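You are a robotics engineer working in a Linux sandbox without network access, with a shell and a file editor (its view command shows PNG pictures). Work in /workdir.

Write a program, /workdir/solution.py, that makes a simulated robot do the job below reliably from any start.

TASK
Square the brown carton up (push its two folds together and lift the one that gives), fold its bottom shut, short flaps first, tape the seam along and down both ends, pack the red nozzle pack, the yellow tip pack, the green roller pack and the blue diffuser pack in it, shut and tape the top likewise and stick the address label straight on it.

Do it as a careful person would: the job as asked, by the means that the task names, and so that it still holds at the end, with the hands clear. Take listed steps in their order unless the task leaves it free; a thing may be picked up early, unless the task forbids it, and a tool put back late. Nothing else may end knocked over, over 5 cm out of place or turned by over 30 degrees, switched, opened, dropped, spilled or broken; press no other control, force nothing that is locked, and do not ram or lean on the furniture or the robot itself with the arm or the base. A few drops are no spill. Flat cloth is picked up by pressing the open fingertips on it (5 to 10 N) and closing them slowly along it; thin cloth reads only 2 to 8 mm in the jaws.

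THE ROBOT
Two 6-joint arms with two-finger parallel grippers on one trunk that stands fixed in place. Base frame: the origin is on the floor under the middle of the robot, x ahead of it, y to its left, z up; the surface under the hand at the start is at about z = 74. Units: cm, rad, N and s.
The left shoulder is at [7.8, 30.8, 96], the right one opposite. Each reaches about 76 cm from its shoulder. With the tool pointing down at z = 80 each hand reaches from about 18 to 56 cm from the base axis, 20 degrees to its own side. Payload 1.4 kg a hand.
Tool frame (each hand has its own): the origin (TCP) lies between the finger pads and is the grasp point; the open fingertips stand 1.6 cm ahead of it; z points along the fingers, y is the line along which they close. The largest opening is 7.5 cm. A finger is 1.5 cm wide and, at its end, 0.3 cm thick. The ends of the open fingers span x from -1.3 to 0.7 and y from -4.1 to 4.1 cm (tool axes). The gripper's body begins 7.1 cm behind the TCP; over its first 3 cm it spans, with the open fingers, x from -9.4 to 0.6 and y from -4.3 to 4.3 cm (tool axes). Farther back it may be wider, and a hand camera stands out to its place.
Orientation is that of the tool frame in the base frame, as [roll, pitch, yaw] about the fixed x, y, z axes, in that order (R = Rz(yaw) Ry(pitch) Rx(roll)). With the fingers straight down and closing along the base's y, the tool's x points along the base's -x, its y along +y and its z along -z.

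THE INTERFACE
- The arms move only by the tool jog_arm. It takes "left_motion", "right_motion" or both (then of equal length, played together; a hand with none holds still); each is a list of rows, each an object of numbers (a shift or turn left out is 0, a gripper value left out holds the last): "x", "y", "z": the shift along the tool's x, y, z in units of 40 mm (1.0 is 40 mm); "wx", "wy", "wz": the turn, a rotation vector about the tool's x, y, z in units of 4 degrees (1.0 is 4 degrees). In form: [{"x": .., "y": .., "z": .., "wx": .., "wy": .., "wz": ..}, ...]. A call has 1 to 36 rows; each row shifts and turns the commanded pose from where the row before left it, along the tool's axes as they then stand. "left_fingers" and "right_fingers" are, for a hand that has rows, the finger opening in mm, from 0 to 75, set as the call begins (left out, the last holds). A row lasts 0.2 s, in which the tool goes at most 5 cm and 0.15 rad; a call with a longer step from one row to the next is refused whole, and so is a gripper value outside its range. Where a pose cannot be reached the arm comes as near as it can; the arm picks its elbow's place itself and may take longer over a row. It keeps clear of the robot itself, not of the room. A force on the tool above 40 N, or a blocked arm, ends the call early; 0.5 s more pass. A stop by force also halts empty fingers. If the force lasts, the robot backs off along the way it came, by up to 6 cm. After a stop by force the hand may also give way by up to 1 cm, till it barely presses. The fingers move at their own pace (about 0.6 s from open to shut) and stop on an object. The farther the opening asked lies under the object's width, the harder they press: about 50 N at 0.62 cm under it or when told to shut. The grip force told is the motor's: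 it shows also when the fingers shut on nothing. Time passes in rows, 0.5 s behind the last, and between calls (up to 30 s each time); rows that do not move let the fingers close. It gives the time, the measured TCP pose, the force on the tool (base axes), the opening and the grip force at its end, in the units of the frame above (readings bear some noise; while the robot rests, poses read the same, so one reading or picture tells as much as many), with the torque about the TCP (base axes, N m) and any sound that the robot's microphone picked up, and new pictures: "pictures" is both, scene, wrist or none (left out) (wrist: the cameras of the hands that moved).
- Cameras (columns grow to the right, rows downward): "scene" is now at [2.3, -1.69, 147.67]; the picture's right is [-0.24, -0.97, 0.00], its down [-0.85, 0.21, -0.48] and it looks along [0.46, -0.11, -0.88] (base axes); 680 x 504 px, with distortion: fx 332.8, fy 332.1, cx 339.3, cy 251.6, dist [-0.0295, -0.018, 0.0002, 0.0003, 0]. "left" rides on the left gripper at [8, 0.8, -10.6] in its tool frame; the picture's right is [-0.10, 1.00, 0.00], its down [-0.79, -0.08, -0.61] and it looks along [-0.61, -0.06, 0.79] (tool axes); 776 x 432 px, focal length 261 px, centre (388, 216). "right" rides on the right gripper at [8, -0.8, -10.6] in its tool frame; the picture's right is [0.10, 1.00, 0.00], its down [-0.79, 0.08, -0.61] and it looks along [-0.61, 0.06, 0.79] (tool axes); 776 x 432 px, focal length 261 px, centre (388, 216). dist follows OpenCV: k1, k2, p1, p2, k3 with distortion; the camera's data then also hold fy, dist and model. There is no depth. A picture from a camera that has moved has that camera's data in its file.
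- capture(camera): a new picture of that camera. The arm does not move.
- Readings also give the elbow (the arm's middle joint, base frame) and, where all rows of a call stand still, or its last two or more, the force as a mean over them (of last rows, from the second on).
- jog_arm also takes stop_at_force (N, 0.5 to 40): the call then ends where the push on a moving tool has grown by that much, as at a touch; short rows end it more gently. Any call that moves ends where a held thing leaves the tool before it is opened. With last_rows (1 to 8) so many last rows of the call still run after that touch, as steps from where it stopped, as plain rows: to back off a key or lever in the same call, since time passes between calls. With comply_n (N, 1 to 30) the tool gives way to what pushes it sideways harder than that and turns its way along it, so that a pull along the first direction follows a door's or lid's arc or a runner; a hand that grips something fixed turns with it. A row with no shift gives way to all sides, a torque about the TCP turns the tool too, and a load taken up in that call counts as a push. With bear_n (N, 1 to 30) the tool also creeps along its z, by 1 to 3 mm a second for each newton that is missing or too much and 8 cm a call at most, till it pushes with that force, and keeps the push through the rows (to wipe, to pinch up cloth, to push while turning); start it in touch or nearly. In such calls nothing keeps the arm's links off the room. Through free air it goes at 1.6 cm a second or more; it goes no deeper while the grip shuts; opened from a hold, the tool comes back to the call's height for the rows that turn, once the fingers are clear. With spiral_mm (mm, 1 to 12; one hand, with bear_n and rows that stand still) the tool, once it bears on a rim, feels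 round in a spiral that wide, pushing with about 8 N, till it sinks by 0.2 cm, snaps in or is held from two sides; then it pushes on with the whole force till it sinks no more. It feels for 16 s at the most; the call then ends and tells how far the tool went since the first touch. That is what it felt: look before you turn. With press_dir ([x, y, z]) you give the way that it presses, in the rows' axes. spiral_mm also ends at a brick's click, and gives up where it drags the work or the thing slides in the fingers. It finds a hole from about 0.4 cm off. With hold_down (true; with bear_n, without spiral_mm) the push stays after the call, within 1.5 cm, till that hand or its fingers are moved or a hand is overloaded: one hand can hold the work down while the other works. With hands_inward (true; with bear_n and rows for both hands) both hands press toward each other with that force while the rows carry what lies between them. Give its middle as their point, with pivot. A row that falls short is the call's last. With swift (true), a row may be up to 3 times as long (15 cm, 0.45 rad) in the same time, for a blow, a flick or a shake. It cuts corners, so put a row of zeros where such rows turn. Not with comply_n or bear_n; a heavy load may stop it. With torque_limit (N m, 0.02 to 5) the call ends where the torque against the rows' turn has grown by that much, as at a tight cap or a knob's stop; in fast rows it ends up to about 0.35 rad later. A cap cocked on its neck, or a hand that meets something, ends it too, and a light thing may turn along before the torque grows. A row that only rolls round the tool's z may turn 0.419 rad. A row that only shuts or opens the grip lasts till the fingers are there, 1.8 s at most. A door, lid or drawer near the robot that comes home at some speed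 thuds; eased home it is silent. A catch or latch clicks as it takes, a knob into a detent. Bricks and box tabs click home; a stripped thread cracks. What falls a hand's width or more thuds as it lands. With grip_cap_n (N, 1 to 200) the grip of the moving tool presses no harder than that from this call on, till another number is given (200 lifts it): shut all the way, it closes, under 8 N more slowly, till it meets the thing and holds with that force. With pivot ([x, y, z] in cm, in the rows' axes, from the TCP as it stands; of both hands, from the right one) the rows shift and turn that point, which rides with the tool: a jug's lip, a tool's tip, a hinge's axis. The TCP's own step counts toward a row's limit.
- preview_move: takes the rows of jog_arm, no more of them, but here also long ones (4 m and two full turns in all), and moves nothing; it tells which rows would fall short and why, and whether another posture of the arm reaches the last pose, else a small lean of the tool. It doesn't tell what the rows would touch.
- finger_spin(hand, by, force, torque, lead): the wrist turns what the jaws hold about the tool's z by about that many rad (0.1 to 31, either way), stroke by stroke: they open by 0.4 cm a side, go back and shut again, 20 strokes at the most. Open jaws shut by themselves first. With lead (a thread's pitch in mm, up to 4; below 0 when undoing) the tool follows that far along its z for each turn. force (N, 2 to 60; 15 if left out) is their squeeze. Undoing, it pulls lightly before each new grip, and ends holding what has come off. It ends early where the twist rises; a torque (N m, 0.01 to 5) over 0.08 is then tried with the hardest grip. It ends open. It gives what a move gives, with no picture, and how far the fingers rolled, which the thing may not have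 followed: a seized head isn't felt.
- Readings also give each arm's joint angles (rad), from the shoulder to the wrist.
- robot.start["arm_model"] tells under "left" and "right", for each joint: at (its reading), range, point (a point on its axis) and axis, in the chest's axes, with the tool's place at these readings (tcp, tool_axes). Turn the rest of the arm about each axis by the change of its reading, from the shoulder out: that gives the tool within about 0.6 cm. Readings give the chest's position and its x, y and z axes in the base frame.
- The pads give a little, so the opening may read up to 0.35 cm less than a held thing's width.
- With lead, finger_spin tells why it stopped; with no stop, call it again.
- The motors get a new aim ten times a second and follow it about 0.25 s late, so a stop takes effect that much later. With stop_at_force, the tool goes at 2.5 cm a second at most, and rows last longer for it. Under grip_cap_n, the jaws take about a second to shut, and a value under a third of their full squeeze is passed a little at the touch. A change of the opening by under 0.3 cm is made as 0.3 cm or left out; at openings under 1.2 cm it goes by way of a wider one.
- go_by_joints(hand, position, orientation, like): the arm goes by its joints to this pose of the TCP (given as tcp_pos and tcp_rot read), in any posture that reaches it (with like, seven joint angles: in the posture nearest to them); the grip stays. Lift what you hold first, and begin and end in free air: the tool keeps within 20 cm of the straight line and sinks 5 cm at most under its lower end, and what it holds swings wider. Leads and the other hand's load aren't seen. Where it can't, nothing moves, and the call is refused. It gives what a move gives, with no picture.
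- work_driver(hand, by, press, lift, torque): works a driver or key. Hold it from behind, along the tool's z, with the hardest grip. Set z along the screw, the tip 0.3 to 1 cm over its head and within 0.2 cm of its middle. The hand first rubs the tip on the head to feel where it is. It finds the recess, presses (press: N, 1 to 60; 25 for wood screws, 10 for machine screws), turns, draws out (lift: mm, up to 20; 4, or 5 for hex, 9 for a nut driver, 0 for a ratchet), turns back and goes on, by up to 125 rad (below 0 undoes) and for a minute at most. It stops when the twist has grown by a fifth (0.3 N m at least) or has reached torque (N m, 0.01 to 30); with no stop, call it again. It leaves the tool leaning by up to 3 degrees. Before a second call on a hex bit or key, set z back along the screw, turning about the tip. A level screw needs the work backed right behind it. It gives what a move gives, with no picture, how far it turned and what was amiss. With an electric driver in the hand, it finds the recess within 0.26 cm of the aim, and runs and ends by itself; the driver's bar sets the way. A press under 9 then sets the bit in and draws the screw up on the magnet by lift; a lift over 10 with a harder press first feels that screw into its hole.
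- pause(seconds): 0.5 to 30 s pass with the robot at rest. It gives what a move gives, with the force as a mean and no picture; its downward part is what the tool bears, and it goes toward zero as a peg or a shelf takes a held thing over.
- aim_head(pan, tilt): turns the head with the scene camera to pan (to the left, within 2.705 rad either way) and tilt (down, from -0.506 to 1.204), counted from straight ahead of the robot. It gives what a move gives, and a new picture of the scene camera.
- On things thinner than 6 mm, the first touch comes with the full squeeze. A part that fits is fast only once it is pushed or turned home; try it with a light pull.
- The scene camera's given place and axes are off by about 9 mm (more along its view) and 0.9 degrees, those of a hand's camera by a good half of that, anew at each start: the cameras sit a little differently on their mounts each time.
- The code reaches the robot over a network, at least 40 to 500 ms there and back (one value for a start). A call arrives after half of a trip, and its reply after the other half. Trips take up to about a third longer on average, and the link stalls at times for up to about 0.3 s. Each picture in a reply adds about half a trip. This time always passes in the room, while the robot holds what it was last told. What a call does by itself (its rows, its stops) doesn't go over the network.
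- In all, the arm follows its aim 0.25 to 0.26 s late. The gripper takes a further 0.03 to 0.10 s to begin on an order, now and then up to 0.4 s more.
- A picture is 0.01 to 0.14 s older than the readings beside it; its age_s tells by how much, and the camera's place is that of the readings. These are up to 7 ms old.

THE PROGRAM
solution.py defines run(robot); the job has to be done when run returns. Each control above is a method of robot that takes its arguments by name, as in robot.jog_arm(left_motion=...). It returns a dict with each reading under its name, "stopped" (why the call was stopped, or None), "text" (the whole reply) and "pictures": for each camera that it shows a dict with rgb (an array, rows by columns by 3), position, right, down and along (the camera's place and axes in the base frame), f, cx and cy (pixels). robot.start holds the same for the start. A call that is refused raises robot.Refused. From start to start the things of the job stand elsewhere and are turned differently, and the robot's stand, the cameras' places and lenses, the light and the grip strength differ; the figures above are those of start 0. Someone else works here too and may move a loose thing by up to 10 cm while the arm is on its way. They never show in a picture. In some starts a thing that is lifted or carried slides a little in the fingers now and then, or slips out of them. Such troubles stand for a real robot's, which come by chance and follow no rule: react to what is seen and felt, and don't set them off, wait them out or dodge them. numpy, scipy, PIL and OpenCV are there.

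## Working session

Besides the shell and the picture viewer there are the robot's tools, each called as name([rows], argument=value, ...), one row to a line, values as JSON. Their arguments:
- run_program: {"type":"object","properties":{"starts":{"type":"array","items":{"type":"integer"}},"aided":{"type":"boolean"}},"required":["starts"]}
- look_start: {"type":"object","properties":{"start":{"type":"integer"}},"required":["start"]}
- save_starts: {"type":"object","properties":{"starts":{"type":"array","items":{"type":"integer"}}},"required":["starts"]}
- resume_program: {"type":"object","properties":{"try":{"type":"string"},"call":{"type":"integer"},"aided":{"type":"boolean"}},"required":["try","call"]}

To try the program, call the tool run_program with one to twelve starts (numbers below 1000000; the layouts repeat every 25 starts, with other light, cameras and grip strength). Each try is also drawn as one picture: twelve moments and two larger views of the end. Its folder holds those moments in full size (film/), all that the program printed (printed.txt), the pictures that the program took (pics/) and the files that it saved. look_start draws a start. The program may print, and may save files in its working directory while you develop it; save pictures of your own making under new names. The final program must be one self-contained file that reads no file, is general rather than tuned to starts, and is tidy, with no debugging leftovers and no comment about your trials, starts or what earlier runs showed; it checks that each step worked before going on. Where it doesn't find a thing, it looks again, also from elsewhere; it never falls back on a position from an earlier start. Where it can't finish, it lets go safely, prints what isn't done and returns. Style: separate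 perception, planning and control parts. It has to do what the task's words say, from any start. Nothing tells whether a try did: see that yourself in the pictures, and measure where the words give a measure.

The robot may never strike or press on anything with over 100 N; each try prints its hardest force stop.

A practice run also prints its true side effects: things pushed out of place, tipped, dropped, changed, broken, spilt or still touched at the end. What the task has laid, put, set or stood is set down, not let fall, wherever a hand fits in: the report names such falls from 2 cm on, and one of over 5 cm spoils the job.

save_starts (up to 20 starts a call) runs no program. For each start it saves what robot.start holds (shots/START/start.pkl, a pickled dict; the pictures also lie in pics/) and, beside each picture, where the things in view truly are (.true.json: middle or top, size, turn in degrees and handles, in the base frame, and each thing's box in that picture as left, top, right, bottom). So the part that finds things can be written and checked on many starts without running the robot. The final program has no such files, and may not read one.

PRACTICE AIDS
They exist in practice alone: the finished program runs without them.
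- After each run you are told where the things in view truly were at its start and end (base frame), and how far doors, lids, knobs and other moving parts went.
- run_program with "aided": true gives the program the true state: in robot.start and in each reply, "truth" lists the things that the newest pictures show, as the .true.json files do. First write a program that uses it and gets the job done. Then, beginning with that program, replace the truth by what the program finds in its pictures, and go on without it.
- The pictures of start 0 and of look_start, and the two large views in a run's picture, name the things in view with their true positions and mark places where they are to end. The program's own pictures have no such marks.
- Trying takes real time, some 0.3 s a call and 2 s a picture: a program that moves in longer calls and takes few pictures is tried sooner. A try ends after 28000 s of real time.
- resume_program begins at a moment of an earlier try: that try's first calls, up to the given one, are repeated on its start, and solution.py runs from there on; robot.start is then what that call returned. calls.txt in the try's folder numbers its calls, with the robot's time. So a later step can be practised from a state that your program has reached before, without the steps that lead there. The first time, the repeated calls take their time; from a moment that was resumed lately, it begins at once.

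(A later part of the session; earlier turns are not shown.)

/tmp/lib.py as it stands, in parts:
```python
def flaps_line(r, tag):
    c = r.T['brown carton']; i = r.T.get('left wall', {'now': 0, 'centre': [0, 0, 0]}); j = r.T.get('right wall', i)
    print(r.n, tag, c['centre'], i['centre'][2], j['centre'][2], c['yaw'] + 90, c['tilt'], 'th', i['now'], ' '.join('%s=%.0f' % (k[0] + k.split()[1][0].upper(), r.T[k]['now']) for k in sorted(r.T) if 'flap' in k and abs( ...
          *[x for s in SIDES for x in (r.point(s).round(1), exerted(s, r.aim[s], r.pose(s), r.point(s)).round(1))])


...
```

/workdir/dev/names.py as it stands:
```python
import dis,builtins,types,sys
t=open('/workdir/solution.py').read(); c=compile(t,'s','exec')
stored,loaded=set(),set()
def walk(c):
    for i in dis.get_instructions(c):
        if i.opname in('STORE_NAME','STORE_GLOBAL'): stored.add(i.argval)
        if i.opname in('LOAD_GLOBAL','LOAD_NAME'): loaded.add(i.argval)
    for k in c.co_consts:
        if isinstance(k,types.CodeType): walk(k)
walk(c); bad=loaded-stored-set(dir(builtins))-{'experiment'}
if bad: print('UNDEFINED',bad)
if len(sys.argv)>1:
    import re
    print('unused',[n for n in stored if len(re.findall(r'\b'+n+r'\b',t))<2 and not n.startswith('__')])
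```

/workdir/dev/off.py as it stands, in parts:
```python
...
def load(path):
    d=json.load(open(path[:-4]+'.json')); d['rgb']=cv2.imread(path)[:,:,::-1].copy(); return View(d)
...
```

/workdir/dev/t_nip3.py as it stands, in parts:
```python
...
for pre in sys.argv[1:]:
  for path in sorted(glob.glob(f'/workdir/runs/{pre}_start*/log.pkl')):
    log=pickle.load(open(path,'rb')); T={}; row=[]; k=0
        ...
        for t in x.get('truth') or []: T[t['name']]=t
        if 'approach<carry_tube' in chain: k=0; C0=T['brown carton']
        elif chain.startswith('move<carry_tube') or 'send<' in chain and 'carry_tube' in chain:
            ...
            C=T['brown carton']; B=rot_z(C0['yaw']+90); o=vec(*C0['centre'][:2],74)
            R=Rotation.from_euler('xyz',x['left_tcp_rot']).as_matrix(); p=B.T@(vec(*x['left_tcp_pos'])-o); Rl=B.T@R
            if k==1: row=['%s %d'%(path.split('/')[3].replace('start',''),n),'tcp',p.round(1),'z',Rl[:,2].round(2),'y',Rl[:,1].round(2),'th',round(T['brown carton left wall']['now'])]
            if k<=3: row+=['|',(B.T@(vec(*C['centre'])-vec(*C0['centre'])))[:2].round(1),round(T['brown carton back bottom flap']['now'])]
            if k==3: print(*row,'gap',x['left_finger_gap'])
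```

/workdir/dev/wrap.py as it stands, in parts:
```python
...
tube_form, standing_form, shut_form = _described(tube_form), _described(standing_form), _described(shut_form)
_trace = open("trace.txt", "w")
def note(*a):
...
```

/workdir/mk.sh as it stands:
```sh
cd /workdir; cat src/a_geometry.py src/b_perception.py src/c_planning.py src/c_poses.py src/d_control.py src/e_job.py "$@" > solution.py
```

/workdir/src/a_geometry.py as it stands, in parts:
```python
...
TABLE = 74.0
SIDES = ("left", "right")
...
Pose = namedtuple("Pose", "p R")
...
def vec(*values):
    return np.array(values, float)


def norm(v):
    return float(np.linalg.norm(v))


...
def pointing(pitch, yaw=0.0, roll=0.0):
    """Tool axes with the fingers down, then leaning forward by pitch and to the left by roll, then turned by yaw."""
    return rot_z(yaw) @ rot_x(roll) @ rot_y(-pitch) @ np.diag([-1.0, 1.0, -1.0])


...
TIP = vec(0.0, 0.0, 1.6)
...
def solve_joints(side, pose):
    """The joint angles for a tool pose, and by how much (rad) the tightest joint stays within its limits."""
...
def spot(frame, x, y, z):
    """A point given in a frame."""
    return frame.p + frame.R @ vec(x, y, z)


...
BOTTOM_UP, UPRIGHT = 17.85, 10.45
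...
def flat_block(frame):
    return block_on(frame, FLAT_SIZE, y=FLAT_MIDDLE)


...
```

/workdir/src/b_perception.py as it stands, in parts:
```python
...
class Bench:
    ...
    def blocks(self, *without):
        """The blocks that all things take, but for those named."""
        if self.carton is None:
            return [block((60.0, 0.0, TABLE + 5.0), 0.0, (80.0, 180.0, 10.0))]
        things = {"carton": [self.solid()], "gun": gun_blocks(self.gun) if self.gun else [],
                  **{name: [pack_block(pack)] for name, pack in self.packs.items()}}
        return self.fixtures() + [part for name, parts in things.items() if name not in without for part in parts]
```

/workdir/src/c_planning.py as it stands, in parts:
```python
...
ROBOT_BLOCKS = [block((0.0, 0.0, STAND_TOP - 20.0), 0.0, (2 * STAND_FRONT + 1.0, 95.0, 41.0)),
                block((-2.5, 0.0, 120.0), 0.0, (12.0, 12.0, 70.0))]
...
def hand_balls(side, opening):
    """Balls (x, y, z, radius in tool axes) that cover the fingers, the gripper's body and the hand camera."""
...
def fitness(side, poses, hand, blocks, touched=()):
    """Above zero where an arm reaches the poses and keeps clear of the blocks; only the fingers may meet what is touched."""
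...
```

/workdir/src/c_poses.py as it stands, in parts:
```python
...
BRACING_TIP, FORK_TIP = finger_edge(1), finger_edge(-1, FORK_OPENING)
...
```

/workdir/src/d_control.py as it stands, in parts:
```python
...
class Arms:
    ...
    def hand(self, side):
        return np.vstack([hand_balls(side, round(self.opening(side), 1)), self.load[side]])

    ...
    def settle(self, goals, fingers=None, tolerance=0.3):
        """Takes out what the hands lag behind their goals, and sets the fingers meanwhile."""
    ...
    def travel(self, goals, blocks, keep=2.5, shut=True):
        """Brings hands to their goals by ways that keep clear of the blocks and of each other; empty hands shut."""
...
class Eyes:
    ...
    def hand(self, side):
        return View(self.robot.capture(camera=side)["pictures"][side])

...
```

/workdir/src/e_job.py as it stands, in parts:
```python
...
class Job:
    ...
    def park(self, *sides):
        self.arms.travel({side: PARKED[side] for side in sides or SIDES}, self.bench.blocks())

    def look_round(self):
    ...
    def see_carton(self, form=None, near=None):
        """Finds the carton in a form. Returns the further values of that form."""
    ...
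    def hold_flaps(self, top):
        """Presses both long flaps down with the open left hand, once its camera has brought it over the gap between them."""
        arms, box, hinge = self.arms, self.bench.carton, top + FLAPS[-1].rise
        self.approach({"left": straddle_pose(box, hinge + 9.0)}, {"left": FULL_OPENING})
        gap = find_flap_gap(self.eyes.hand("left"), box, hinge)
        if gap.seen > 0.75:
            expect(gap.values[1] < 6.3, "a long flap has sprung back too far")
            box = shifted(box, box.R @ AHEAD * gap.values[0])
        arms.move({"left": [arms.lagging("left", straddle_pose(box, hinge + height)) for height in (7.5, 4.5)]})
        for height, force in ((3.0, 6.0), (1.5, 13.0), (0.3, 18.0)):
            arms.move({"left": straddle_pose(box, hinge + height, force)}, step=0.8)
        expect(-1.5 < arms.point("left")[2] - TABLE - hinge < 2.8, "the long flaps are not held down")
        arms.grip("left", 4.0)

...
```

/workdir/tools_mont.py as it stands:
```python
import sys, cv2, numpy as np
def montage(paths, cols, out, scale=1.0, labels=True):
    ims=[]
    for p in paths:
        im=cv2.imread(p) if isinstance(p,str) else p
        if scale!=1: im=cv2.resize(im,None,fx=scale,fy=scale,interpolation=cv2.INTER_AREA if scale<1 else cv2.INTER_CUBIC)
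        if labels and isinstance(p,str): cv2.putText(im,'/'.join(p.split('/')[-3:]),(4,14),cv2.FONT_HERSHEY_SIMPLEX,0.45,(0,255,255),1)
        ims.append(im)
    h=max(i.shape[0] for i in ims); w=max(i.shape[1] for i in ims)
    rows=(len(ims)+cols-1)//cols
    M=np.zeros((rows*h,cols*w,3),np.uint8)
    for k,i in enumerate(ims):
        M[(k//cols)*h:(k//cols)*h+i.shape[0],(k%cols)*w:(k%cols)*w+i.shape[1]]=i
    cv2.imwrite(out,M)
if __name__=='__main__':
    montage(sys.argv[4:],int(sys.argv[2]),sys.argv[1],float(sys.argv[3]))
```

```bash
cd /workdir && cat > dev/t_err.py <<'E'
from lib import *
def P(x,s): return Pose(vec(*x[s+'_tcp_pos']),Rotation.from_euler('xyz',x[s+'_tcp_rot']).as_matrix())
for pre in sys.argv[1:]:
  for path in sorted(glob.glob(f'/workdir/runs/{pre}_start*/log.pkl')):
    log=pickle.load(open(path,'rb')); T={}; out={'floor':[],'strad':[],'pick':[],'gun':[]}; last=''
    for i,(n,name,chain,x,aim) in enumerate(log):
        for t in x.get('truth') or []: T[t['name']]=t
        if name!='jog_arm': continue
        if chain.startswith('move<open_out') and 'approach' in last: out['floor'].append('%.1f/%.1f'%(spot(P(x,'left'),*BRACING_TIP)[2]-74,spot(P(x,'right'),*FORK_TIP)[2]-74))
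        if 'grip<hold_flaps' in chain:
            C=T['brown carton']; up=C['centre'][2]>83; top=BOTTOM_UP if up else UPRIGHT
            out['strad'].append('%.1f'%(spot(P(x,'left'),*TIP)[2]-74-top))
        if chain.startswith('move<take_pack') and 'grip' in last:
            s='left' if x['left_finger_gap']>1 else 'right'; h=P(x,s)
            ps=[t for k,t in T.items() if 'pack' in k and norm(vec(*t['centre'])-h.p)<5 and t['centre'][2]>77]
            if ps: out['pick'].append('%s%.1f,%.1f'%(s[0],(h.p-vec(*ps[0]['centre']))@h.R[:,1]*np.sign(h.R[1,1]+h.R[0,1]),h.p[2]-ps[0]['centre'][2]))
        last=chain
    gap=[l.split('[')[1].split(']')[0].split()[0] for l in open(path[:-7]+'trace.txt') if 'find_flap_gap' in l]
    print(path.split('/')[3].replace('start',''),'floor',*out['floor'][:2],'| strad',*out['strad'][:3],'| gap',*gap[:3],'| pick',*out['pick'][:7])
E
cd dev && python3 t_err.py 109 112; grep -h find_flap_gap ../runs/112*/trace.txt
```

```text
109_1 floor -0.0/-0.0 | strad 0.8 0.9 | gap | pick l0.5,1.2 l-0.4,0.9 l-0.7,1.0 l0.2,0.8 l0.2,0.8 l0.5,0.9
109_10 floor -0.6/-0.4 | strad -0.2 -0.1 | gap | pick l-0.0,0.9 l-0.1,1.0 l0.7,0.9 l-0.2,1.0 l-0.2,0.8 l-0.2,1.1 l0.0,0.9
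109_11 floor 0.1/0.1 | strad 0.4 0.5 | gap | pick l-0.8,0.8 l-0.6,0.6 l-0.2,0.8 l-0.7,1.2 l-0.7,1.0 l-0.2,1.1 l-0.4,0.7
109_16 floor -0.0/0.1 | strad -0.4 0.0 0.1 | gap | pick l0.2,1.0 l0.1,0.7 l-0.0,0.8 l0.1,1.0 l-0.1,0.7 l-0.1,0.9 l0.2,0.9
109_19 floor | strad | gap | pick l0.4,0.8 l0.0,0.8
109_2 floor 0.3/0.7 | strad 1.3 1.3 1.2 | gap | pick l0.7,0.9 l-0.8,0.9 l-1.0,1.3 l-0.9,1.5 l-0.3,0.9 l0.1,0.9 l0.4,1.0
109_21 floor 0.1/-0.2 | strad 0.6 0.7 0.6 | gap | pick l-0.4,0.9 l-0.7,0.9 l-0.1,0.8 r0.1,1.3 l-0.5,1.1 l0.1,0.8 l-0.0,1.0
109_4 floor 0.7/-0.3 | strad | gap | pick l-0.3,1.0 r0.2,0.7 l0.0,1.1 l-0.2,0.9
109_5 floor -0.0/-0.0 | strad 0.5 0.6 | gap | pick l-0.2,0.9 l0.4,0.8 l-0.6,0.7 l-0.4,1.0 l-0.4,1.0 l-0.4,0.5
109_9 floor -0.8/-0.3 -0.8/-0.2 | strad -0.2 | gap | pick l1.0,0.9 l1.0,1.2 r0.2,0.8 l0.7,0.7
112_13 floor 0.3/-0.1 | strad 0.0 | gap 1. | pick l0.0,1.1 l-0.0,1.0 l-0.3,1.1 l0.3,0.9 l0.2,0.8
112_14 floor 0.4/-0.7 | strad 0.8 | gap -2.1 -0.1 | pick l-0.5,0.9 l-0.7,0.9 l-0.4,1.4 r0.5,1.1
112_15 floor -0.5/0.1 -0.6/0.1 | strad -0.6 -0.5 | gap 0.8 0.9 | pick l0.1,0.8 l-0.2,0.9 l0.3,0.8 l0.0,0.9 l0.3,1.2 l0.4,1.1 l0.3,1.3
112_17 floor | strad | gap | pick
112_18 floor 0.1/-0.1 | strad -0.3 -0.3 | gap 1.3 1.1 | pick l0.0,1.0 l-0.2,0.9 l0.4,0.8 l0.1,1.1 l-0.1,1.1 l0.1,1.3 l-0.0,0.9
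112_19 floor -0.2/-0.4 | strad -0.5 | gap 1.4 | pick l0.4,0.9 l0.0,1.1 r0.4,0.6 l0.4,0.9 l0.1,1.4 l-0.3,1.1 l-0.2,1.3
112_20 floor -1.0/-0.1 | strad | gap | pick l0.1,1.1 l1.2,1.0 l0.1,0.9
112_22 floor -0.7/-0.2 | strad 0.1 0.1 | gap 1.1 -0.1 0.8 | pick l0.4,0.8 l0.4,1.3 l-0.0,0.9 l-0.4,1.3 l-0.0,1.2 l-0.1,0.9 l0.2,1.1
112_23 floor 0.1/0.0 | strad 0.3 0.0 0.4 | gap 0.2 -0.2 -0.1 | pick l0.2,0.8 l0.2,0.9 l-0.3,0.7 r0.1,0.6 l-0.3,0.9 l0.4,0.6 l-0.3,0.9
112_24 floor -1.0/-0.2 | strad | gap | pick l0.4,1.0 l0.0,1.0 l0.4,1.0 l-0.5,1.1
112_8 floor 0.1/-0.5 | strad 0.5 0.6 | gap -0.5 -0.7 | pick l-0.1,0.9 l-0.4,0.9 l0.2,0.6 l-0.1,0.6 l-0.1,1.2 l-0.1,0.5 l0.1,0.8
112_9 floor -0.7/-0.3 -0.7/-0.3 | strad | gap | pick l1.1,1.0 l1.0,0.8 r-0.1,1.3
    find_flap_gap  [1.  4.4] misfit 0.00 seen 1.69
    find_flap_gap  [-2.1  5.6] misfit 0.00 seen 1.44
    find_flap_gap  [-0.1  7. ] misfit 0.00 seen 0.90
    find_flap_gap  [0.8 3. ] misfit 0.00 seen 1.68
    find_flap_gap  [0.9 3.1] misfit 0.00 seen 1.76
    find_flap_gap  [1.3 3.4] misfit 0.00 seen 1.90
    find_flap_gap  [1.1 3.1] misfit 0.00 seen 1.92
    find_flap_gap  [1.4 2.8] misfit 0.00 seen 1.89
    find_flap_gap  [1.1 3.2] misfit 0.00 seen 1.93
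    find_flap_gap  [-0.1  7.9] misfit 0.00 seen 0.75
    find_flap_gap  [0.8 3.2] misfit 0.00 seen 1.97
    find_flap_gap  [0.2 3.6] misfit 0.00 seen 1.85
    find_flap_gap  [-0.2  6.4] misfit 0.00 seen 0.51
    find_flap_gap  [-0.1  3.5] misfit 0.00 seen 1.89
    find_flap_gap  [-0.5  3.9] misfit 0.00 seen 1.78
    find_flap_gap  [-0.7  3.9] misfit 0.00 seen 1.94
```

```bash
cd /workdir && cat > dev/x42.py <<'E'
def experiment(job, proxy):
    arms, bench = job.arms, job.bench
    job.look_round()
    rnd = np.random.default_rng(1)
    middle = flat_block(bench.carton).centre
    for side in SIDES:
        got = []
        for _ in range(4000):
            R = pointing(rnd.uniform(0, 65), rnd.uniform(-180, 180), rnd.uniform(-100, 100))
            cam = middle - R @ vec(-0.3, 0, 0.954) * rnd.uniform(26, 38)
            pose = Pose(cam - R @ vec(8, 0, -10.6), R)
            if pose.p[2] > TABLE + 7 and fitness(side, [pose], hand_balls(side, 0.0), [*bench.blocks(), *ROBOT_BLOCKS]) > 0.1:
                got.append(pose)
        qs = np.array([solve_joints(side, p)[0] for p in got])
        chosen = [0]
        while len(chosen) < 12:
            chosen.append(int(np.argmax(np.min(np.linalg.norm(qs[:, None] - qs[chosen][None], axis=2), axis=1))))
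        order = [chosen.pop(0)]
        while chosen:
            k = min(chosen, key=lambda k: norm(qs[k] - qs[order[-1]])); chosen.remove(k); order.append(k)
        for k in order:
            try:
                arms.travel({side: got[k]}, bench.blocks())
                arms.settle({side: got[k]})
                job.eyes.hand(side)
            except Trouble as t:
                print(t)
        job.park()
    job.see_carton()
E
./mkdev.py - - dev/x42.py; sed -n 96,135p dev/wrap.py; grep -n "def flat_shape" -B3 -A14 src/b_perception.py; grep -n "def fit_outline" -A42 src/b_perception.py; grep -n "def flat_block" -A4 src/*.py
```

```text
def run(robot):
    proxy = Proxy(robot); job = Job(proxy); proxy.arms = job.arms
    steps, first, states = job.steps(), 0, {}
    if RESUME:
        first, proxy.n, state, reply = pickle.loads(base64.b64decode(RESUME))
        for k, o in (("job", job), ("arms", job.arms), ("eyes", job.eyes), ("bench", job.bench)): vars(o).update(_full(state)[k])
        job.arms.reply = reply
    result = "DONE"
    def keep(key, number):
        states[key] = (number, proxy.n, _state(job), {k: v for k, v in job.arms.reply.items() if k not in ("pictures", "truth")})
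        pickle.dump(states, open("states.pkl", "wb"))
    attempt = job.attempt
    def _attempt(step, *a, **k):
        keep("c%d" % proxy.n, -1); note("--- attempt", step.__name__, "at call", proxy.n); return attempt(step, *a, **k)
    job.attempt = _attempt; steps = job.steps(); job.keep = lambda: (keep("c%d" % proxy.n, -1), note("--- kept at call", proxy.n))
    if "experiment" in globals(): steps, first = [("experiment", lambda: experiment(job, proxy))], 0
    try:
        for number, (name, step) in list(enumerate(steps))[first:]:
            note("=== STEP", number, name, "at call", proxy.n)
            keep(number, number)
            if STOP_AFTER is not None and number > STOP_AFTER: result = "HALTED before " + name; break
            try: step()
            except Trouble as trouble:
                result = "FAILED %s: %s" % (name, trouble)
                with contextlib.suppress(Trouble): job.free_hands()
                break
            if name.startswith('finding'):
                b = job.bench
                note("    table", corners(b.table)[:, 0].min(), corners(b.table)[:, 1].max(), "leaflet", [l.centre for l in b.leaflet], "mount", job.eyes.mount * vec(10, 10, 10, 1000, 1000, 1000))
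    except Exception:
        note(traceback.format_exc()); result = "CRASH " + traceback.format_exc().splitlines()[-1]
    note(result); _trace.close()
    pickle.dump(proxy.log, open("log.pkl", "wb"))
    troubles = [l.strip()[8:] for l in open("trace.txt") if l.startswith("TROUBLE")]
    print(result, "| %.0f s, %d calls, %d pics |" % (proxy.t, proxy.n, proxy.pics), troubles)
198-    return middle + np.vstack([np.column_stack([radius * np.cos(around), radius * np.sin(around), 0 * around + z]) for z in (-half, half)])
199-
200-
201:def flat_shape(values):
202-    return [corners(flat_block(on_table(*values)))]
203-
204-
205-def tube_shape(values):
206-    """The carton lying as a tube; the fourth value is the angle at which its short walls stand."""
207-    frame, lean = on_table(*values[:3]), values[3]
208-    section = [(y + up * 15.0 * cos(180 - lean), up * (0.7 + 15.0 * sin(lean))) for y in (-HALF_LENGTH, HALF_LENGTH) for up in (0, 1)]
209-    return [np.array([spot(frame, x, y, z) for x in (-HALF_TUBE, HALF_TUBE) for y, z in section])]
210-
211-
212-def lying_shape(values):
213-    return [corners(block_on(on_table(*values), (BOTTOM_UP, 2 * HALF_LENGTH, 2 * HALF_WIDTH)))]
214-
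215-
98:def fit_outline(view, evidence, shape, guesses, steps, margin=4.0):
99-    """Fits the values of a shape (values -> convex sets of points) so that its outline holds most of the evidence."""
100-    steps = np.asarray(steps, float)
101-    points = np.vstack([part for guess in guesses for part in shape(guess)])
102-    pixels = view.project(points)
103-    border = margin * view.K[0, 0] / norm(points.mean(axis=0) - view.position)
104-    low = np.maximum(pixels.min(axis=0) - border, 0).astype(int)
105-    high = np.minimum(pixels.max(axis=0) + border, evidence.shape[::-1]).astype(int)
106-    if (high - low).min() < 8:
107-        return Fit(np.array(guesses[0], float), 1.0, 0.0)
108-    zoom = 360.0 / (high - low).max()
109-    field = cv2.resize(evidence[low[1]:high[1], low[0]:high[0]], None, fx=zoom, fy=zoom, interpolation=cv2.INTER_LINEAR)
110-
111-    def outline(values):
112-        mask = np.zeros(field.shape, np.uint8)
113-        for part in shape(values):
114-            hull = cv2.convexHull(((view.project(part) - low + 0.5) * zoom - 0.5).astype(np.float32))
115-            cv2.fillConvexPoly(mask, np.round(np.clip(hull, -9999, 9999) * 16).astype(np.int32), 1, cv2.LINE_8, 4)
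116-        return mask
117-
118-    def held(values):
119-        return cv2.sumElems(cv2.copyTo(field, outline(values)))[0]
120-
121-    first = np.array(max(guesses, key=held), float)
122-    size = max(outline(first).sum(), 1)
123-    best = np.zeros(len(steps))
124-    for reach in (1.0, -0.5, 0.25):
125-        simplex = best + np.vstack([0 * best, reach * np.eye(len(steps))])
126-        best = optimize.minimize(lambda u: 2e-4 * u @ u - held(first + u * steps) / size, best, method="Nelder-Mead",
127-                                 options={"initial_simplex": simplex, "xatol": 0.03, "fatol": 1e-3, "maxfev": 70 * len(steps)}).x
128-    mask = outline(first + best * steps)
129-    inside, around = field[mask > 0], field[(cv2.distanceTransform(1 - mask, cv2.DIST_L2, 3) < 0.5 * zoom * border) & (mask == 0)]
130-    size = max(len(inside), 1)
131-    return Fit(first + best * steps, ((inside < -0.5).sum() + (around > 0.5).sum()) / size, (inside > 0.5).sum() / size)
132-
133-
134-def calibrate_head(pictures):
135-    """The scene camera's offset on its mount, from corners on the table that it sees at several poses of the head."""
136-    level = TABLE + 1.5
137-    views = [View(picture) for picture in pictures]
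138-    tops = [view.from_above(cv2.cvtColor(view.rgb, cv2.COLOR_RGB2GRAY), level).astype(np.uint8) for view in views]
139-    region = (TOP_VIEW[..., 0] > 22) & (TOP_VIEW[..., 0] < 72) & (TOP_VIEW[..., 1] > -55) & (TOP_VIEW[..., 1] < 40)
140-    marks = cv2.goodFeaturesToTrack(tops[0], 120, 0.01, 8, mask=region.astype(np.uint8), blockSize=5)
src/a_geometry.py:301:def flat_block(frame):
src/a_geometry.py-302-    return block_on(frame, FLAT_SIZE, y=FLAT_MIDDLE)
src/a_geometry.py-303-
src/a_geometry.py-304-
src/a_geometry.py-305-def box_block(frame, height):
```

run_program(starts=[9,20,24,2,14,19], aided=true)

```text
start 9: the program ran to its end; ended at 382 s after 145 calls; force stops 0; side effects: none; picture: runs/113_start9/film.png
truly, at the start (base frame, cm): brown carton middle [49.3, -23.9, 74.2], turned -88.0 degrees; red nozzle pack middle [42.9, -2.6, 75.5], turned 29.0 degrees; brown carton inside top [44.8, -24.0, 81.8], turned -88.0 degrees; yellow tip pack middle [59.0, -1.7, 75.4], turned -5.0 degrees; green roller pack middle [70.2, -3.0, 75.6], turned 174.0 degrees; blue diffuser pack middle [42.8, 22.8, 75.5], turned 62.0 degrees; address label middle [58.0, 14.9, 81.5], turned -103.0 degrees; brown carton left bottom flap middle [40.7, -20.6, 74.8], turned to 0.0 degrees (shut 90.0, open 0.0); brown carton front bottom flap middle [40.4, -24.2, 74.2], turned to 0.0 degrees (shut 90.0, open 0.0); brown carton left wall middle [49.2, -20.4, 74.8], turned to 2.0 degrees (shut 90.0, open 0.0); brown carton back bottom flap middle [40.8, -39.1, 75.1], turned to 0.0 degrees (shut 90.0, open 0.0); brown carton left top flap middle [57.7, -20.1, 74.8], turned to 0.0 degrees (shut 90.0, open 0.0); brown carton front top flap middle [58.1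, -23.6, 74.2], turned to 0.0 degrees (shut 90.0, open 0.0); brown carton back wall middle [49.7, -38.9, 75.1], turned to 178.0 degrees (shut 90.0, open 0.0); brown carton back top flap middle [58.6, -38.6, 75.1], turned to 0.0 degrees (shut 90.0, open 0.0)
truly, at the end (base frame, cm): red nozzle pack middle [63.6, 27.4, 75.5], turned 3.0 degrees; brown carton inside top [40.3, -19.0, 81.9], turned -95.0 degrees; yellow tip pack middle [53.3, 26.5, 75.4], turned -89.0 degrees; green roller pack middle [47.9, 15.4, 75.6], turned 176.0 degrees; blue diffuser pack middle [42.8, 22.8, 75.5], turned 62.0 degrees; address label middle [58.0, 14.9, 81.5], turned -103.0 degrees; brown carton back bottom flap middle [34.7, -33.6, 75.1], turned to 0.6 degrees (shut 90.0, open 0.0); brown carton back wall middle [43.5, -34.3, 75.1], turned to 178.0 degrees (shut 90.0, open 0.0); brown carton back top flap middle [52.4, -35.1, 75.1], turned to 0.5 degrees (shut 90.0, open 0.0); brown carton front bottom flap middle [35.9, -18.6, 74.2], turned to 0.0 degrees (shut 90.0, open 0.0)
truly, parts that move: brown carton left bottom flap turns from 90 (shut) to 0 (open) degrees: 0 at the start, 0 to 0.2 on the way, 0.2 at the end; brown carton front bottom flap turns from 90 (shut) to 0 (open) degrees: 0 at the start, 0 to 0.1 on the way, 0 at the end; brown carton left wall turns from 90 (shut) to 0 (open) degrees: 2 at the start, 2 to 2.2 on the way, 2.1 at the end; brown carton back bottom flap turns from 90 (shut) to 0 (open) degrees: 0 at the start, 0 to 0.6 on the way, 0.6 at the end; brown carton left top flap turns from 90 (shut) to 0 (open) degrees: 0 at the start, 0 to 0.2 on the way, 0.2 at the end; brown carton front top flap turns from 90 (shut) to 0 (open) degrees: 0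 at the start, 0 to 0 on the way, 0 at the end; brown carton back wall turns from 90 (shut) to 0 (open) degrees: 178 at the start, 177.9 to 178 on the way, 178 at the end; brown carton back top flap turns from 90 (shut) to 0 (open) degrees: 0 at the start, 0 to 0.5 on the way, 0.5 at the end
FAILED squaring the carton up: the fold does not give | 382 s, 145 calls, 45 pics | ['the yellow pack has moved @ see_pack_below < take_pack', 'a move was stopped: stopped in row 6 (right hand): the held thing left the tool; the commanded pose is now the measured one @ send < <genexpr>', 'a move was stopped: stopped in row 12 (left hand): the arm was blocked; the commanded pose is now the measured one @ send < <genexpr>', 'the fold does not give @ open_out < square_up', 'the fold does not give @ open_out < square_up', 'the fold does not give @ open_out < square_up']

start 20: the program ran to its end; ended at 272 s after 137 calls; force stops 0; side effects: none; picture: runs/113_start20/film.png
truly, at the start (base frame, cm): brown carton middle [51.5, -17.5, 74.2], turned -90.0 degrees; red nozzle pack middle [39.9, 13.5, 75.5], turned -89.0 degrees; brown carton inside top [47.0, -17.5, 81.8], turned -90.0 degrees; yellow tip pack middle [57.7, 21.5, 75.4], turned 88.0 degrees; green roller pack middle [46.9, 3.8, 75.6], turned 91.0 degrees; blue diffuser pack middle [49.9, 22.9, 75.5], turned 149.0 degrees; address label middle [69.0, 8.0, 81.5], turned -90.0 degrees; brown carton front bottom flap middle [42.6, -17.5, 74.2], turned to 0.0 degrees (shut 90.0, open 0.0); brown carton left bottom flap middle [43.0, -14.0, 74.8], turned to 0.0 degrees (shut 90.0, open 0.0); brown carton back bottom flap middle [42.6, -32.5, 75.1], turned to 0.0 degrees (shut 90.0, open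 0.0); brown carton left wall middle [51.5, -14.0, 74.8], turned to 2.0 degrees (shut 90.0, open 0.0); brown carton back wall middle [51.5, -32.5, 75.1], turned to 178.0 degrees (shut 90.0, open 0.0); brown carton left top flap middle [60.0, -14.0, 74.8], turned to 0.0 degrees (shut 90.0, open 0.0); brown carton front top flap middle [60.4, -17.5, 74.2], turned to 0.0 degrees (shut 90.0, open 0.0); brown carton back top flap middle [60.4, -32.5, 75.1], turned to 0.0 degrees (shut 90.0, open 0.0)
truly, at the end (base frame, cm): brown carton middle [47.7, -7.6, 74.2], turned -100.0 degrees; red nozzle pack middle [41.4, 32.6, 75.5], turned -94.0 degrees; brown carton inside top [43.3, -6.8, 81.8], turned -100.0 degrees; yellow tip pack middle [57.7, 21.5, 75.4], turned 88.0 degrees; green roller pack middle [51.4, 31.9, 75.6], turned 1.0 degrees; blue diffuser pack middle [61.8, 35.2, 75.5], turned 178.0 degrees; address label middle [69.0, 8.0, 81.5], turned -90.0 degrees; brown carton right bottom flap middle [37.2, -18.1, 81.8], turned to 0.0 degrees (shut 90.0, open 0.0); brown carton right wall middle [45.6, -19.6, 81.8], turned to 82.3 degrees (shut 90.0, open 0.0); red tape gun middle [53.9, -58.6, 76.9], turned 10.0 degrees
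truly, parts that move: brown carton front bottom flap turns from 90 (shut) to 0 (open) degrees: 0 at the start, 0 to 3 on the way, 1 at the end; brown carton left bottom flap turns from 90 (shut) to 0 (open) degrees: 0 at the start, 0 to 0 on the way, -0 at the end; brown carton back bottom flap turns from 90 (shut) to 0 (open) degrees: 0 at the start, -0.8 to 5.1 on the way, 1.2 at the end; brown carton left wall turns from 90 (shut) to 0 (open) degrees: 2 at the start, 2 to 135 on the way, 82.3 at the end; brown carton back wall turns from 90 (shut) to 0 (open) degrees: 178 at the start, 45 to 178 on the way, 97.7 at the end; brown carton left top flap turns from 90 (shut) to 0 (open) degrees: 0 at the start, 0 to 0 on the way, -0 at the end; brown carton front top flap turns from 90 (shut) to 0 (open) degrees: 0 at the start, 0 to 0 on the way, 0 at the end; brown carton back top flap turns from 90 (shut) to 0 (open) degrees: 0 at the start, 0 to 0 on the way, 0 at the end
FAILED standing it bottom up: the box has not rolled | 272 s, 137 calls, 41 pics | ['the flap is not in the jaws @ carry_tube < roll_box', 'the box has not rolled @ roll_box < stand_bottom_up', 'the flap is not in the jaws @ carry_tube < roll_box', 'the box has not rolled @ roll_box < stand_bottom_up', 'the flap is not in the jaws @ carry_tube < roll_box', 'the box has not rolled @ roll_box < stand_bottom_up', 'the flap is not in the jaws @ carry_tube < roll_box', 'the box has not rolled @ roll_box < stand_bottom_up']

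start 24: the program ran to its end; ended at 484 s after 192 calls; force stops 0; side effects: none; picture: runs/113_start24/film.png
truly, at the start (base frame, cm): brown carton middle [41.0, -13.4, 74.2], turned -65.0 degrees; red nozzle pack middle [44.0, 14.6, 75.5], turned 78.0 degrees; brown carton inside top [37.0, -15.4, 81.8], turned -65.0 degrees; yellow tip pack middle [34.0, 21.4, 75.4], turned 52.0 degrees; green roller pack middle [42.7, 4.8, 75.6], turned 172.0 degrees; blue diffuser pack middle [46.0, 23.8, 75.5], turned -18.0 degrees; address label middle [65.7, 9.4, 81.5], turned -51.0 degrees; brown carton left bottom flap middle [31.8, -13.9, 74.8], turned to 0.0 degrees (shut 90.0, open 0.0); brown carton left wall middle [39.5, -10.3, 74.8], turned to 2.0 degrees (shut 90.0, open 0.0); brown carton front bottom flap middle [33.0, -17.3, 74.2], turned to 0.0 degrees (shut 90.0, open 0.0); brown carton left top flap middle [47.1, -6.6, 74.8], turned to 0.0 degrees (shut 90.0, open 0.0); brown carton front top flap middle [49.0, -9.6, 74.2], turned to 0.0 degrees (shut 90.0, open 0.0); brown carton back bottom flap middle [39.4, -30.8, 75.1], turned to 0.0 degrees (shut 90.0, open 0.0); brown carton back wall middle [47.4, -27.0, 75.1], turned to 178.0 degrees (shut 90.0, open 0.0); brown carton back top flap middle [55.4, -23.2, 75.1], turned to 0.0 degrees (shut 90.0, open 0.0); label feeder middle [67.7, 11.0, 77.7], turned -51.0 degrees
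truly, at the end (base frame, cm): brown carton middle [32.6, -4.5, 86.6], turned -59.0 degrees; red nozzle pack middle [51.2, 37.9, 75.5], turned -89.0 degrees; brown carton inside top [39.1, -0.5, 91.1], turned -59.0 degrees; yellow tip pack middle [53.7, 24.7, 75.4], turned -89.0 degrees; green roller pack middle [61.8, 37.5, 75.6], turned -91.0 degrees; blue diffuser pack middle [41.5, 37.1, 75.5], turned -90.0 degrees; address label middle [65.7, 9.4, 81.5], turned -51.0 degrees
truly, parts that move: brown carton left bottom flap turns from 90 (shut) to 0 (open) degrees: 0 at the start, 0 to 35.5 on the way, 11 at the end; brown carton left wall turns from 90 (shut) to 0 (open) degrees: 2 at the start, 2 to 135 on the way, 65.1 at the end; brown carton front bottom flap turns from 90 (shut) to 0 (open) degrees: 0 at the start, -6.2 to 3 on the way, -2.6 at the end; brown carton left top flap turns from 90 (shut) to 0 (open) degrees: 0 at the start, 0 to 0 on the way, -0 at the end; brown carton front top flap turns from 90 (shut) to 0 (open) degrees: 0 at the start, -1 to 4 on the way, 0.2 at the end; brown carton back bottom flap turns from 90 (shut) to 0 (open) degrees: 0 at the start, -8.1 to 10.2 on the way, -1 at the end; brown carton back wall turns from 90 (shut) to 0 (open) degrees: 178 at the start, 45 to 178 on the way, 114.9 at the end; brown carton back top flap turns from 90 (shut) to 0 (open) degrees: 0 at the start, -1.6 to 0.8 on the way, -0.5 at the end
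FAILED folding its bottom shut: the carton has moved | 484 s, 192 calls, 56 pics | ['the flap is not in the jaws @ carry_tube < roll_box', 'the box has not rolled @ roll_box < stand_bottom_up', 'the carton has moved @ approach < squeeze_along', 'the carton has moved @ approach < squeeze_along', 'a move was stopped: stopped in row 3 (left hand): the arm was blocked (hand on something outside); the commanded pose is now the measured one @ send < <genexpr>', 'the carton has moved @ approach < squeeze_along']

start 2: the program ran to its end; ended at 2015 s after 980 calls; force stops 1, the hardest at 40 N; side effects: none; picture: runs/113_start2/film.png
truly, at the start (base frame, cm): brown carton middle [45.6, -16.2, 74.2], turned -69.0 degrees; red nozzle pack middle [37.4, 7.6, 75.5], turned -107.0 degrees; brown carton inside top [41.5, -17.8, 81.8], turned -69.0 degrees; yellow tip pack middle [46.6, 3.6, 75.4], turned 39.0 degrees; green roller pack middle [45.5, 16.4, 75.6], turned -167.0 degrees; blue diffuser pack middle [56.9, 10.3, 75.5], turned -8.0 degrees; address label middle [67.9, 3.1, 81.5], turned -77.0 degrees; brown carton left bottom flap middle [36.4, -16.0, 74.8], turned to 0.0 degrees (shut 90.0, open 0.0); brown carton front bottom flap middle [37.4, -19.4, 74.2], turned to 0.0 degrees (shut 90.0, open 0.0); brown carton left wall middle [44.3, -12.9, 74.8], turned to 2.0 degrees (shut 90.0, open 0.0); brown carton back bottom flap middle [42.8, -33.4, 75.1], turned to 0.0 degrees (shut 90.0, open 0.0); brown carton back wall middle [51.1, -30.1, 75.1], turned to 178.0 degrees (shut 90.0, open 0.0); brown carton left top flap middle [52.3, -9.8, 74.8], turned to 0.0 degrees (shut 90.0, open 0.0); brown carton front top flap middle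 [53.9, -13.0, 74.2], turned to 0.0 degrees (shut 90.0, open 0.0); brown carton back top flap middle [59.4, -26.9, 75.1], turned to 0.0 degrees (shut 90.0, open 0.0)
truly, at the end (base frame, cm): brown carton middle [49.6, -19.6, 79.2], turned -65.0 degrees; address label middle [67.4, 3.6, 81.5], turned -84.0 degrees; brown carton back wall middle [35.8, -26.4, 79.2], turned to 91.5 degrees (shut 90.0, open 0.0); brown carton back top flap middle [39.2, -24.8, 84.3], turned to 90.2 degrees (shut 90.0, open 0.0); brown carton right top flap middle [45.7, -29.7, 83.8], turned to 91.3 degrees (shut 90.0, open 0.0); brown carton right wall middle [47.4, -33.1, 79.2], turned to 88.5 degrees (shut 90.0, open 0.0); brown carton front top flap middle [46.1, -21.2, 84.3], turned to 90.4 degrees (shut 90.0, open 0.0); brown carton left top flap middle [39.6, -16.3, 83.5], turned to 96.4 degrees (shut 90.0, open 0.0)
truly, parts that move: brown carton left bottom flap turns from 90 (shut) to 0 (open) degrees: 0 at the start, 0 to 158.9 on the way, 89.7 at the end; brown carton front bottom flap turns from 90 (shut) to 0 (open) degrees: 0 at the start, 0 to 90.5 on the way, 90 at the end; brown carton left wall turns from 90 (shut) to 0 (open) degrees: 2 at the start, 2 to 134.3 on the way, 88.5 at the end; brown carton back bottom flap turns from 90 (shut) to 0 (open) degrees: 0 at the start, -16.7 to 90.7 on the way, 90 at the end; brown carton back wall turns from 90 (shut) to 0 (open) degrees: 178 at the start, 45.7 to 178 on the way, 91.5 at the end; brown carton left top flap turns from 90 (shut) to 0 (open) degrees: 0 at the start, -1.5 to 160.7 on the way, 96.4 at the end; brown carton front top flap turns from 90 (shut) to 0 (open) degrees: 0 at the start, -13.6 to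 90.6 on the way, 90.4 at the end; brown carton back top flap turns from 90 (shut) to 0 (open) degrees: 0 at the start, -33.7 to 90.4 on the way, 90.2 at the end
FAILED sticking the label on: the label is not seen straight on the box | 2015 s, 980 calls, 171 pics | ['a move was stopped: stopped in row 6 (left hand): the force on the tool passed its limit at 40 N (the readings are from after the stop); the commanded pose is now the measured one @ send < <genexpr>', 'the tape does not cover the seam and the ends @ tape < attempt', 'the tape does not cover the seam and the ends @ tape < attempt', 'the yellow pack has moved @ see_pack_below < take_pack', 'the carton has moved @ approach < tuck_short_flaps', 'the carton has moved @ approach < tuck_short_flaps', 'there is no free way for a hand @ travel < tape_seam', 'a move was stopped: stopped in row 11 (left hand): the held thing left the tool; the commanded pose is now the measured one @ send < <genexpr>', 'the label is not seen straight on the box @ stick_label < attempt']

start 14: the program ran to its end; ended at 1289 s after 550 calls; force stops 0; side effects: none; picture: runs/113_start14/film.png
truly, at the start (base frame, cm): brown carton middle [49.0, -18.9, 74.2], turned -79.0 degrees; red nozzle pack middle [37.3, 15.5, 75.5], turned -151.0 degrees; brown carton inside top [44.6, -19.7, 81.8], turned -79.0 degrees; yellow tip pack middle [47.9, 12.0, 75.4], turned -144.0 degrees; green roller pack middle [66.7, -14.6, 75.6], turned 137.0 degrees; blue diffuser pack middle [35.2, -1.5, 75.5], turned -59.0 degrees; address label middle [65.6, 6.8, 81.5], turned -77.0 degrees; brown carton left bottom flap middle [40.0, -17.0, 74.8], turned to 0.0 degrees (shut 90.0, open 0.0); brown carton front bottom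 flap middle [40.2, -20.5, 74.2], turned to 0.0 degrees (shut 90.0, open 0.0); brown carton left wall middle [48.3, -15.4, 74.8], turned to 2.0 degrees (shut 90.0, open 0.0); brown carton back bottom flap middle [43.0, -35.2, 75.1], turned to 0.0 degrees (shut 90.0, open 0.0); brown carton back wall middle [51.7, -33.6, 75.1], turned to 178.0 degrees (shut 90.0, open 0.0); brown carton left top flap middle [56.7, -13.9, 74.8], turned to 0.0 degrees (shut 90.0, open 0.0); brown carton front top flap middle [57.7, -17.3, 74.2], turned to 0.0 degrees (shut 90.0, open 0.0); brown carton back top flap middle [60.4, -32.0, 75.1], turned to 0.0 degrees (shut 90.0, open 0.0)
truly, at the end (base frame, cm): brown carton middle [48.8, -16.7, 79.2], turned -61.0 degrees; red nozzle pack middle [40.0, -21.6, 76.0], turned 121.0 degrees; green roller pack middle [43.6, -27.4, 76.3], turned 124.0 degrees; address label middle [42.5, -20.3, 84.5], turned -153.0 degrees; brown carton back wall middle [35.6, -24.6, 79.2], turned to 91.6 degrees (shut 90.0, open 0.0); brown carton back top flap middle [38.9, -22.7, 84.3], turned to 90.0 degrees (shut 90.0, open 0.0); brown carton right top flap middle [45.7, -27.1, 83.9], turned to 89.8 degrees (shut 90.0, open 0.0); brown carton right wall middle [47.7, -30.4, 79.2], turned to 88.4 degrees (shut 90.0, open 0.0); brown carton right bottom flap middle [45.7, -27.1, 74.5], turned to 89.7 degrees (shut 90.0, open 0.0); red tape gun middle [52.4, -60.7, 76.9], turned -15.0 degrees; brown carton front top flap middle [45.5, -18.6, 84.3], turned to 90.1 degrees (shut 90.0, open 0.0); brown carton left top flap middle [38.6, -14.2, 83.4], turned to 97.3 degrees (shut 90.0, open 0.0)
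truly, parts that move: brown carton left bottom flap turns from 90 (shut) to 0 (open) degrees: 0 at the start, 0 to 162.3 on the way, 89.7 at the end; brown carton front bottom flap turns from 90 (shut) to 0 (open) degrees: 0 at the start, -1.5 to 90.6 on the way, 90 at the end; brown carton left wall turns from 90 (shut) to 0 (open) degrees: 2 at the start, 2 to 135 on the way, 88.4 at the end; brown carton back bottom flap turns from 90 (shut) to 0 (open) degrees: 0 at the start, -16.1 to 90.6 on the way, 90 at the end; brown carton back wall turns from 90 (shut) to 0 (open) degrees: 178 at the start, 45 to 178 on the way, 91.6 at the end; brown carton left top flap turns from 90 (shut) to 0 (open) degrees: 0 at the start, -1.1 to 160.6 on the way, 97.3 at the end; brown carton front top flap turns from 90 (shut) to 0 (open) degrees: 0 at the start, -14.2 to 90.3 on the way, 90.1 at the end; brown carton back top flap turns from 90 (shut) to 0 (open) degrees: 0 at the start, -22.1 to 90.4 on the way, 90 at the end
DONE | 1289 s, 550 calls, 95 pics | ['the green pack has moved @ see_pack_below < take_pack']

start 19: the program ran to its end; ended at 1314 s after 573 calls; force stops 0; side effects: none; picture: runs/113_start19/film.png
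truly, at the start (base frame, cm): brown carton middle [43.6, -10.1, 74.2], turned -88.0 degrees; red nozzle pack middle [45.2, 6.9, 75.5], turned -94.0 degrees; brown carton inside top [39.1, -10.3, 81.8], turned -88.0 degrees; yellow tip pack middle [47.6, 27.0, 75.4], turned 78.0 degrees; green roller pack middle [44.8, 17.9, 75.6], turned -47.0 degrees; blue diffuser pack middle [66.9, -4.1, 75.5], turned -14.0 degrees; address label middle [63.7, 25.1, 81.5], turned -81.0 degrees; brown carton front bottom flap middle [34.7, -10.5, 74.2], turned to 0.0 degrees (shut 90.0, open 0.0); brown carton left bottom flap middle [35.0, -7.0, 74.8], turned to 0.0 degrees (shut 90.0, open 0.0); brown carton back bottom flap middle [35.3, -25.5, 75.1], turned to 0.0 degrees (shut 90.0, open 0.0); brown carton left wall middle [43.4, -6.6, 74.8], turned to 2.0 degrees (shut 90.0, open 0.0); brown carton back wall middle [44.2, -25.1, 75.1], turned to 178.0 degrees (shut 90.0, open 0.0); brown carton left top flap middle [51.9, -6.3, 74.8], turned to 0.0 degrees (shut 90.0, open 0.0); brown carton front top flap middle [52.5, -9.8, 74.2], turned to 0.0 degrees (shut 90.0, open 0.0); brown carton back top flap middle [53.1, -24.8, 75.1], turned to 0.0 degrees (shut 90.0, open 0.0)
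truly, at the end (base frame, cm): red nozzle pack middle [38.9, -11.3, 76.1], turned -85.0 degrees; yellow tip pack middle [46.0, -17.4, 76.1], turned -87.0 degrees; green roller pack middle [38.9, -18.4, 76.3], turned 91.0 degrees; blue diffuser pack middle [45.7, -10.6, 77.4], turned 82.0 degrees; address label middle [41.2, -11.4, 84.5], turned -178.0 degrees; brown carton right wall middle [41.8, -20.9, 79.2], turned to 89.9 degrees (shut 90.0, open 0.0); brown carton right top flap middle [41.7, -17.1, 83.9], turned to 90.0 degrees (shut 90.0, open 0.0)
truly, parts that move: brown carton front bottom flap turns from 90 (shut) to 0 (open) degrees: 0 at the start, 0 to 90.4 on the way, 90 at the end; brown carton left bottom flap turns from 90 (shut) to 0 (open) degrees: 0 at the start, 0 to 155.8 on the way, 89.7 at the end; brown carton back bottom flap turns from 90 (shut) to 0 (open) degrees: 0 at the start, -22.3 to 90.4 on the way, 90 at the end; brown carton left wall turns from 90 (shut) to 0 (open) degrees: 2 at the start, 2 to 135 on the way, 89.9 at the end; brown carton back wall turns from 90 (shut) to 0 (open) degrees: 178 at the start, 45 to 178 on the way, 90.1 at the end; brown carton left top flap turns from 90 (shut) to 0 (open) degrees: 0 at the start, -3.3 to 161.1 on the way, 95.2 at the end; brown carton front top flap turns from 90 (shut) to 0 (open) degrees: 0 at the start, -15.3 to 90.4 on the way, 90.2 at the end; brown carton back top flap turns from 90 (shut) to 0 (open) degrees: 0 at the start, -26.1 to 90.4 on the way, 90.3 at the end
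DONE | 1313 s, 573 calls, 112 pics | ['a move was stopped: stopped in row 5 (left hand): the held thing left the tool; the commanded pose is now the measured one @ send < <genexpr>', 'a move was stopped: stopped in row 7 (left hand): the held thing left the tool; the commanded pose is now the measured one @ send < <genexpr>', 'the fold does not give @ open_out < square_up', 'a move was stopped: stopped in row 10 (left hand): the arm was blocked (hand on something outside); the commanded pose is now the measured one @ send < <genexpr>', 'the carton has moved @ approach < tuck_short_flaps']
```

```bash
cd /workdir && ./mkdev.py - - - dev/x42.py && grep -c "def experiment" solution.py
```

```text
1
```

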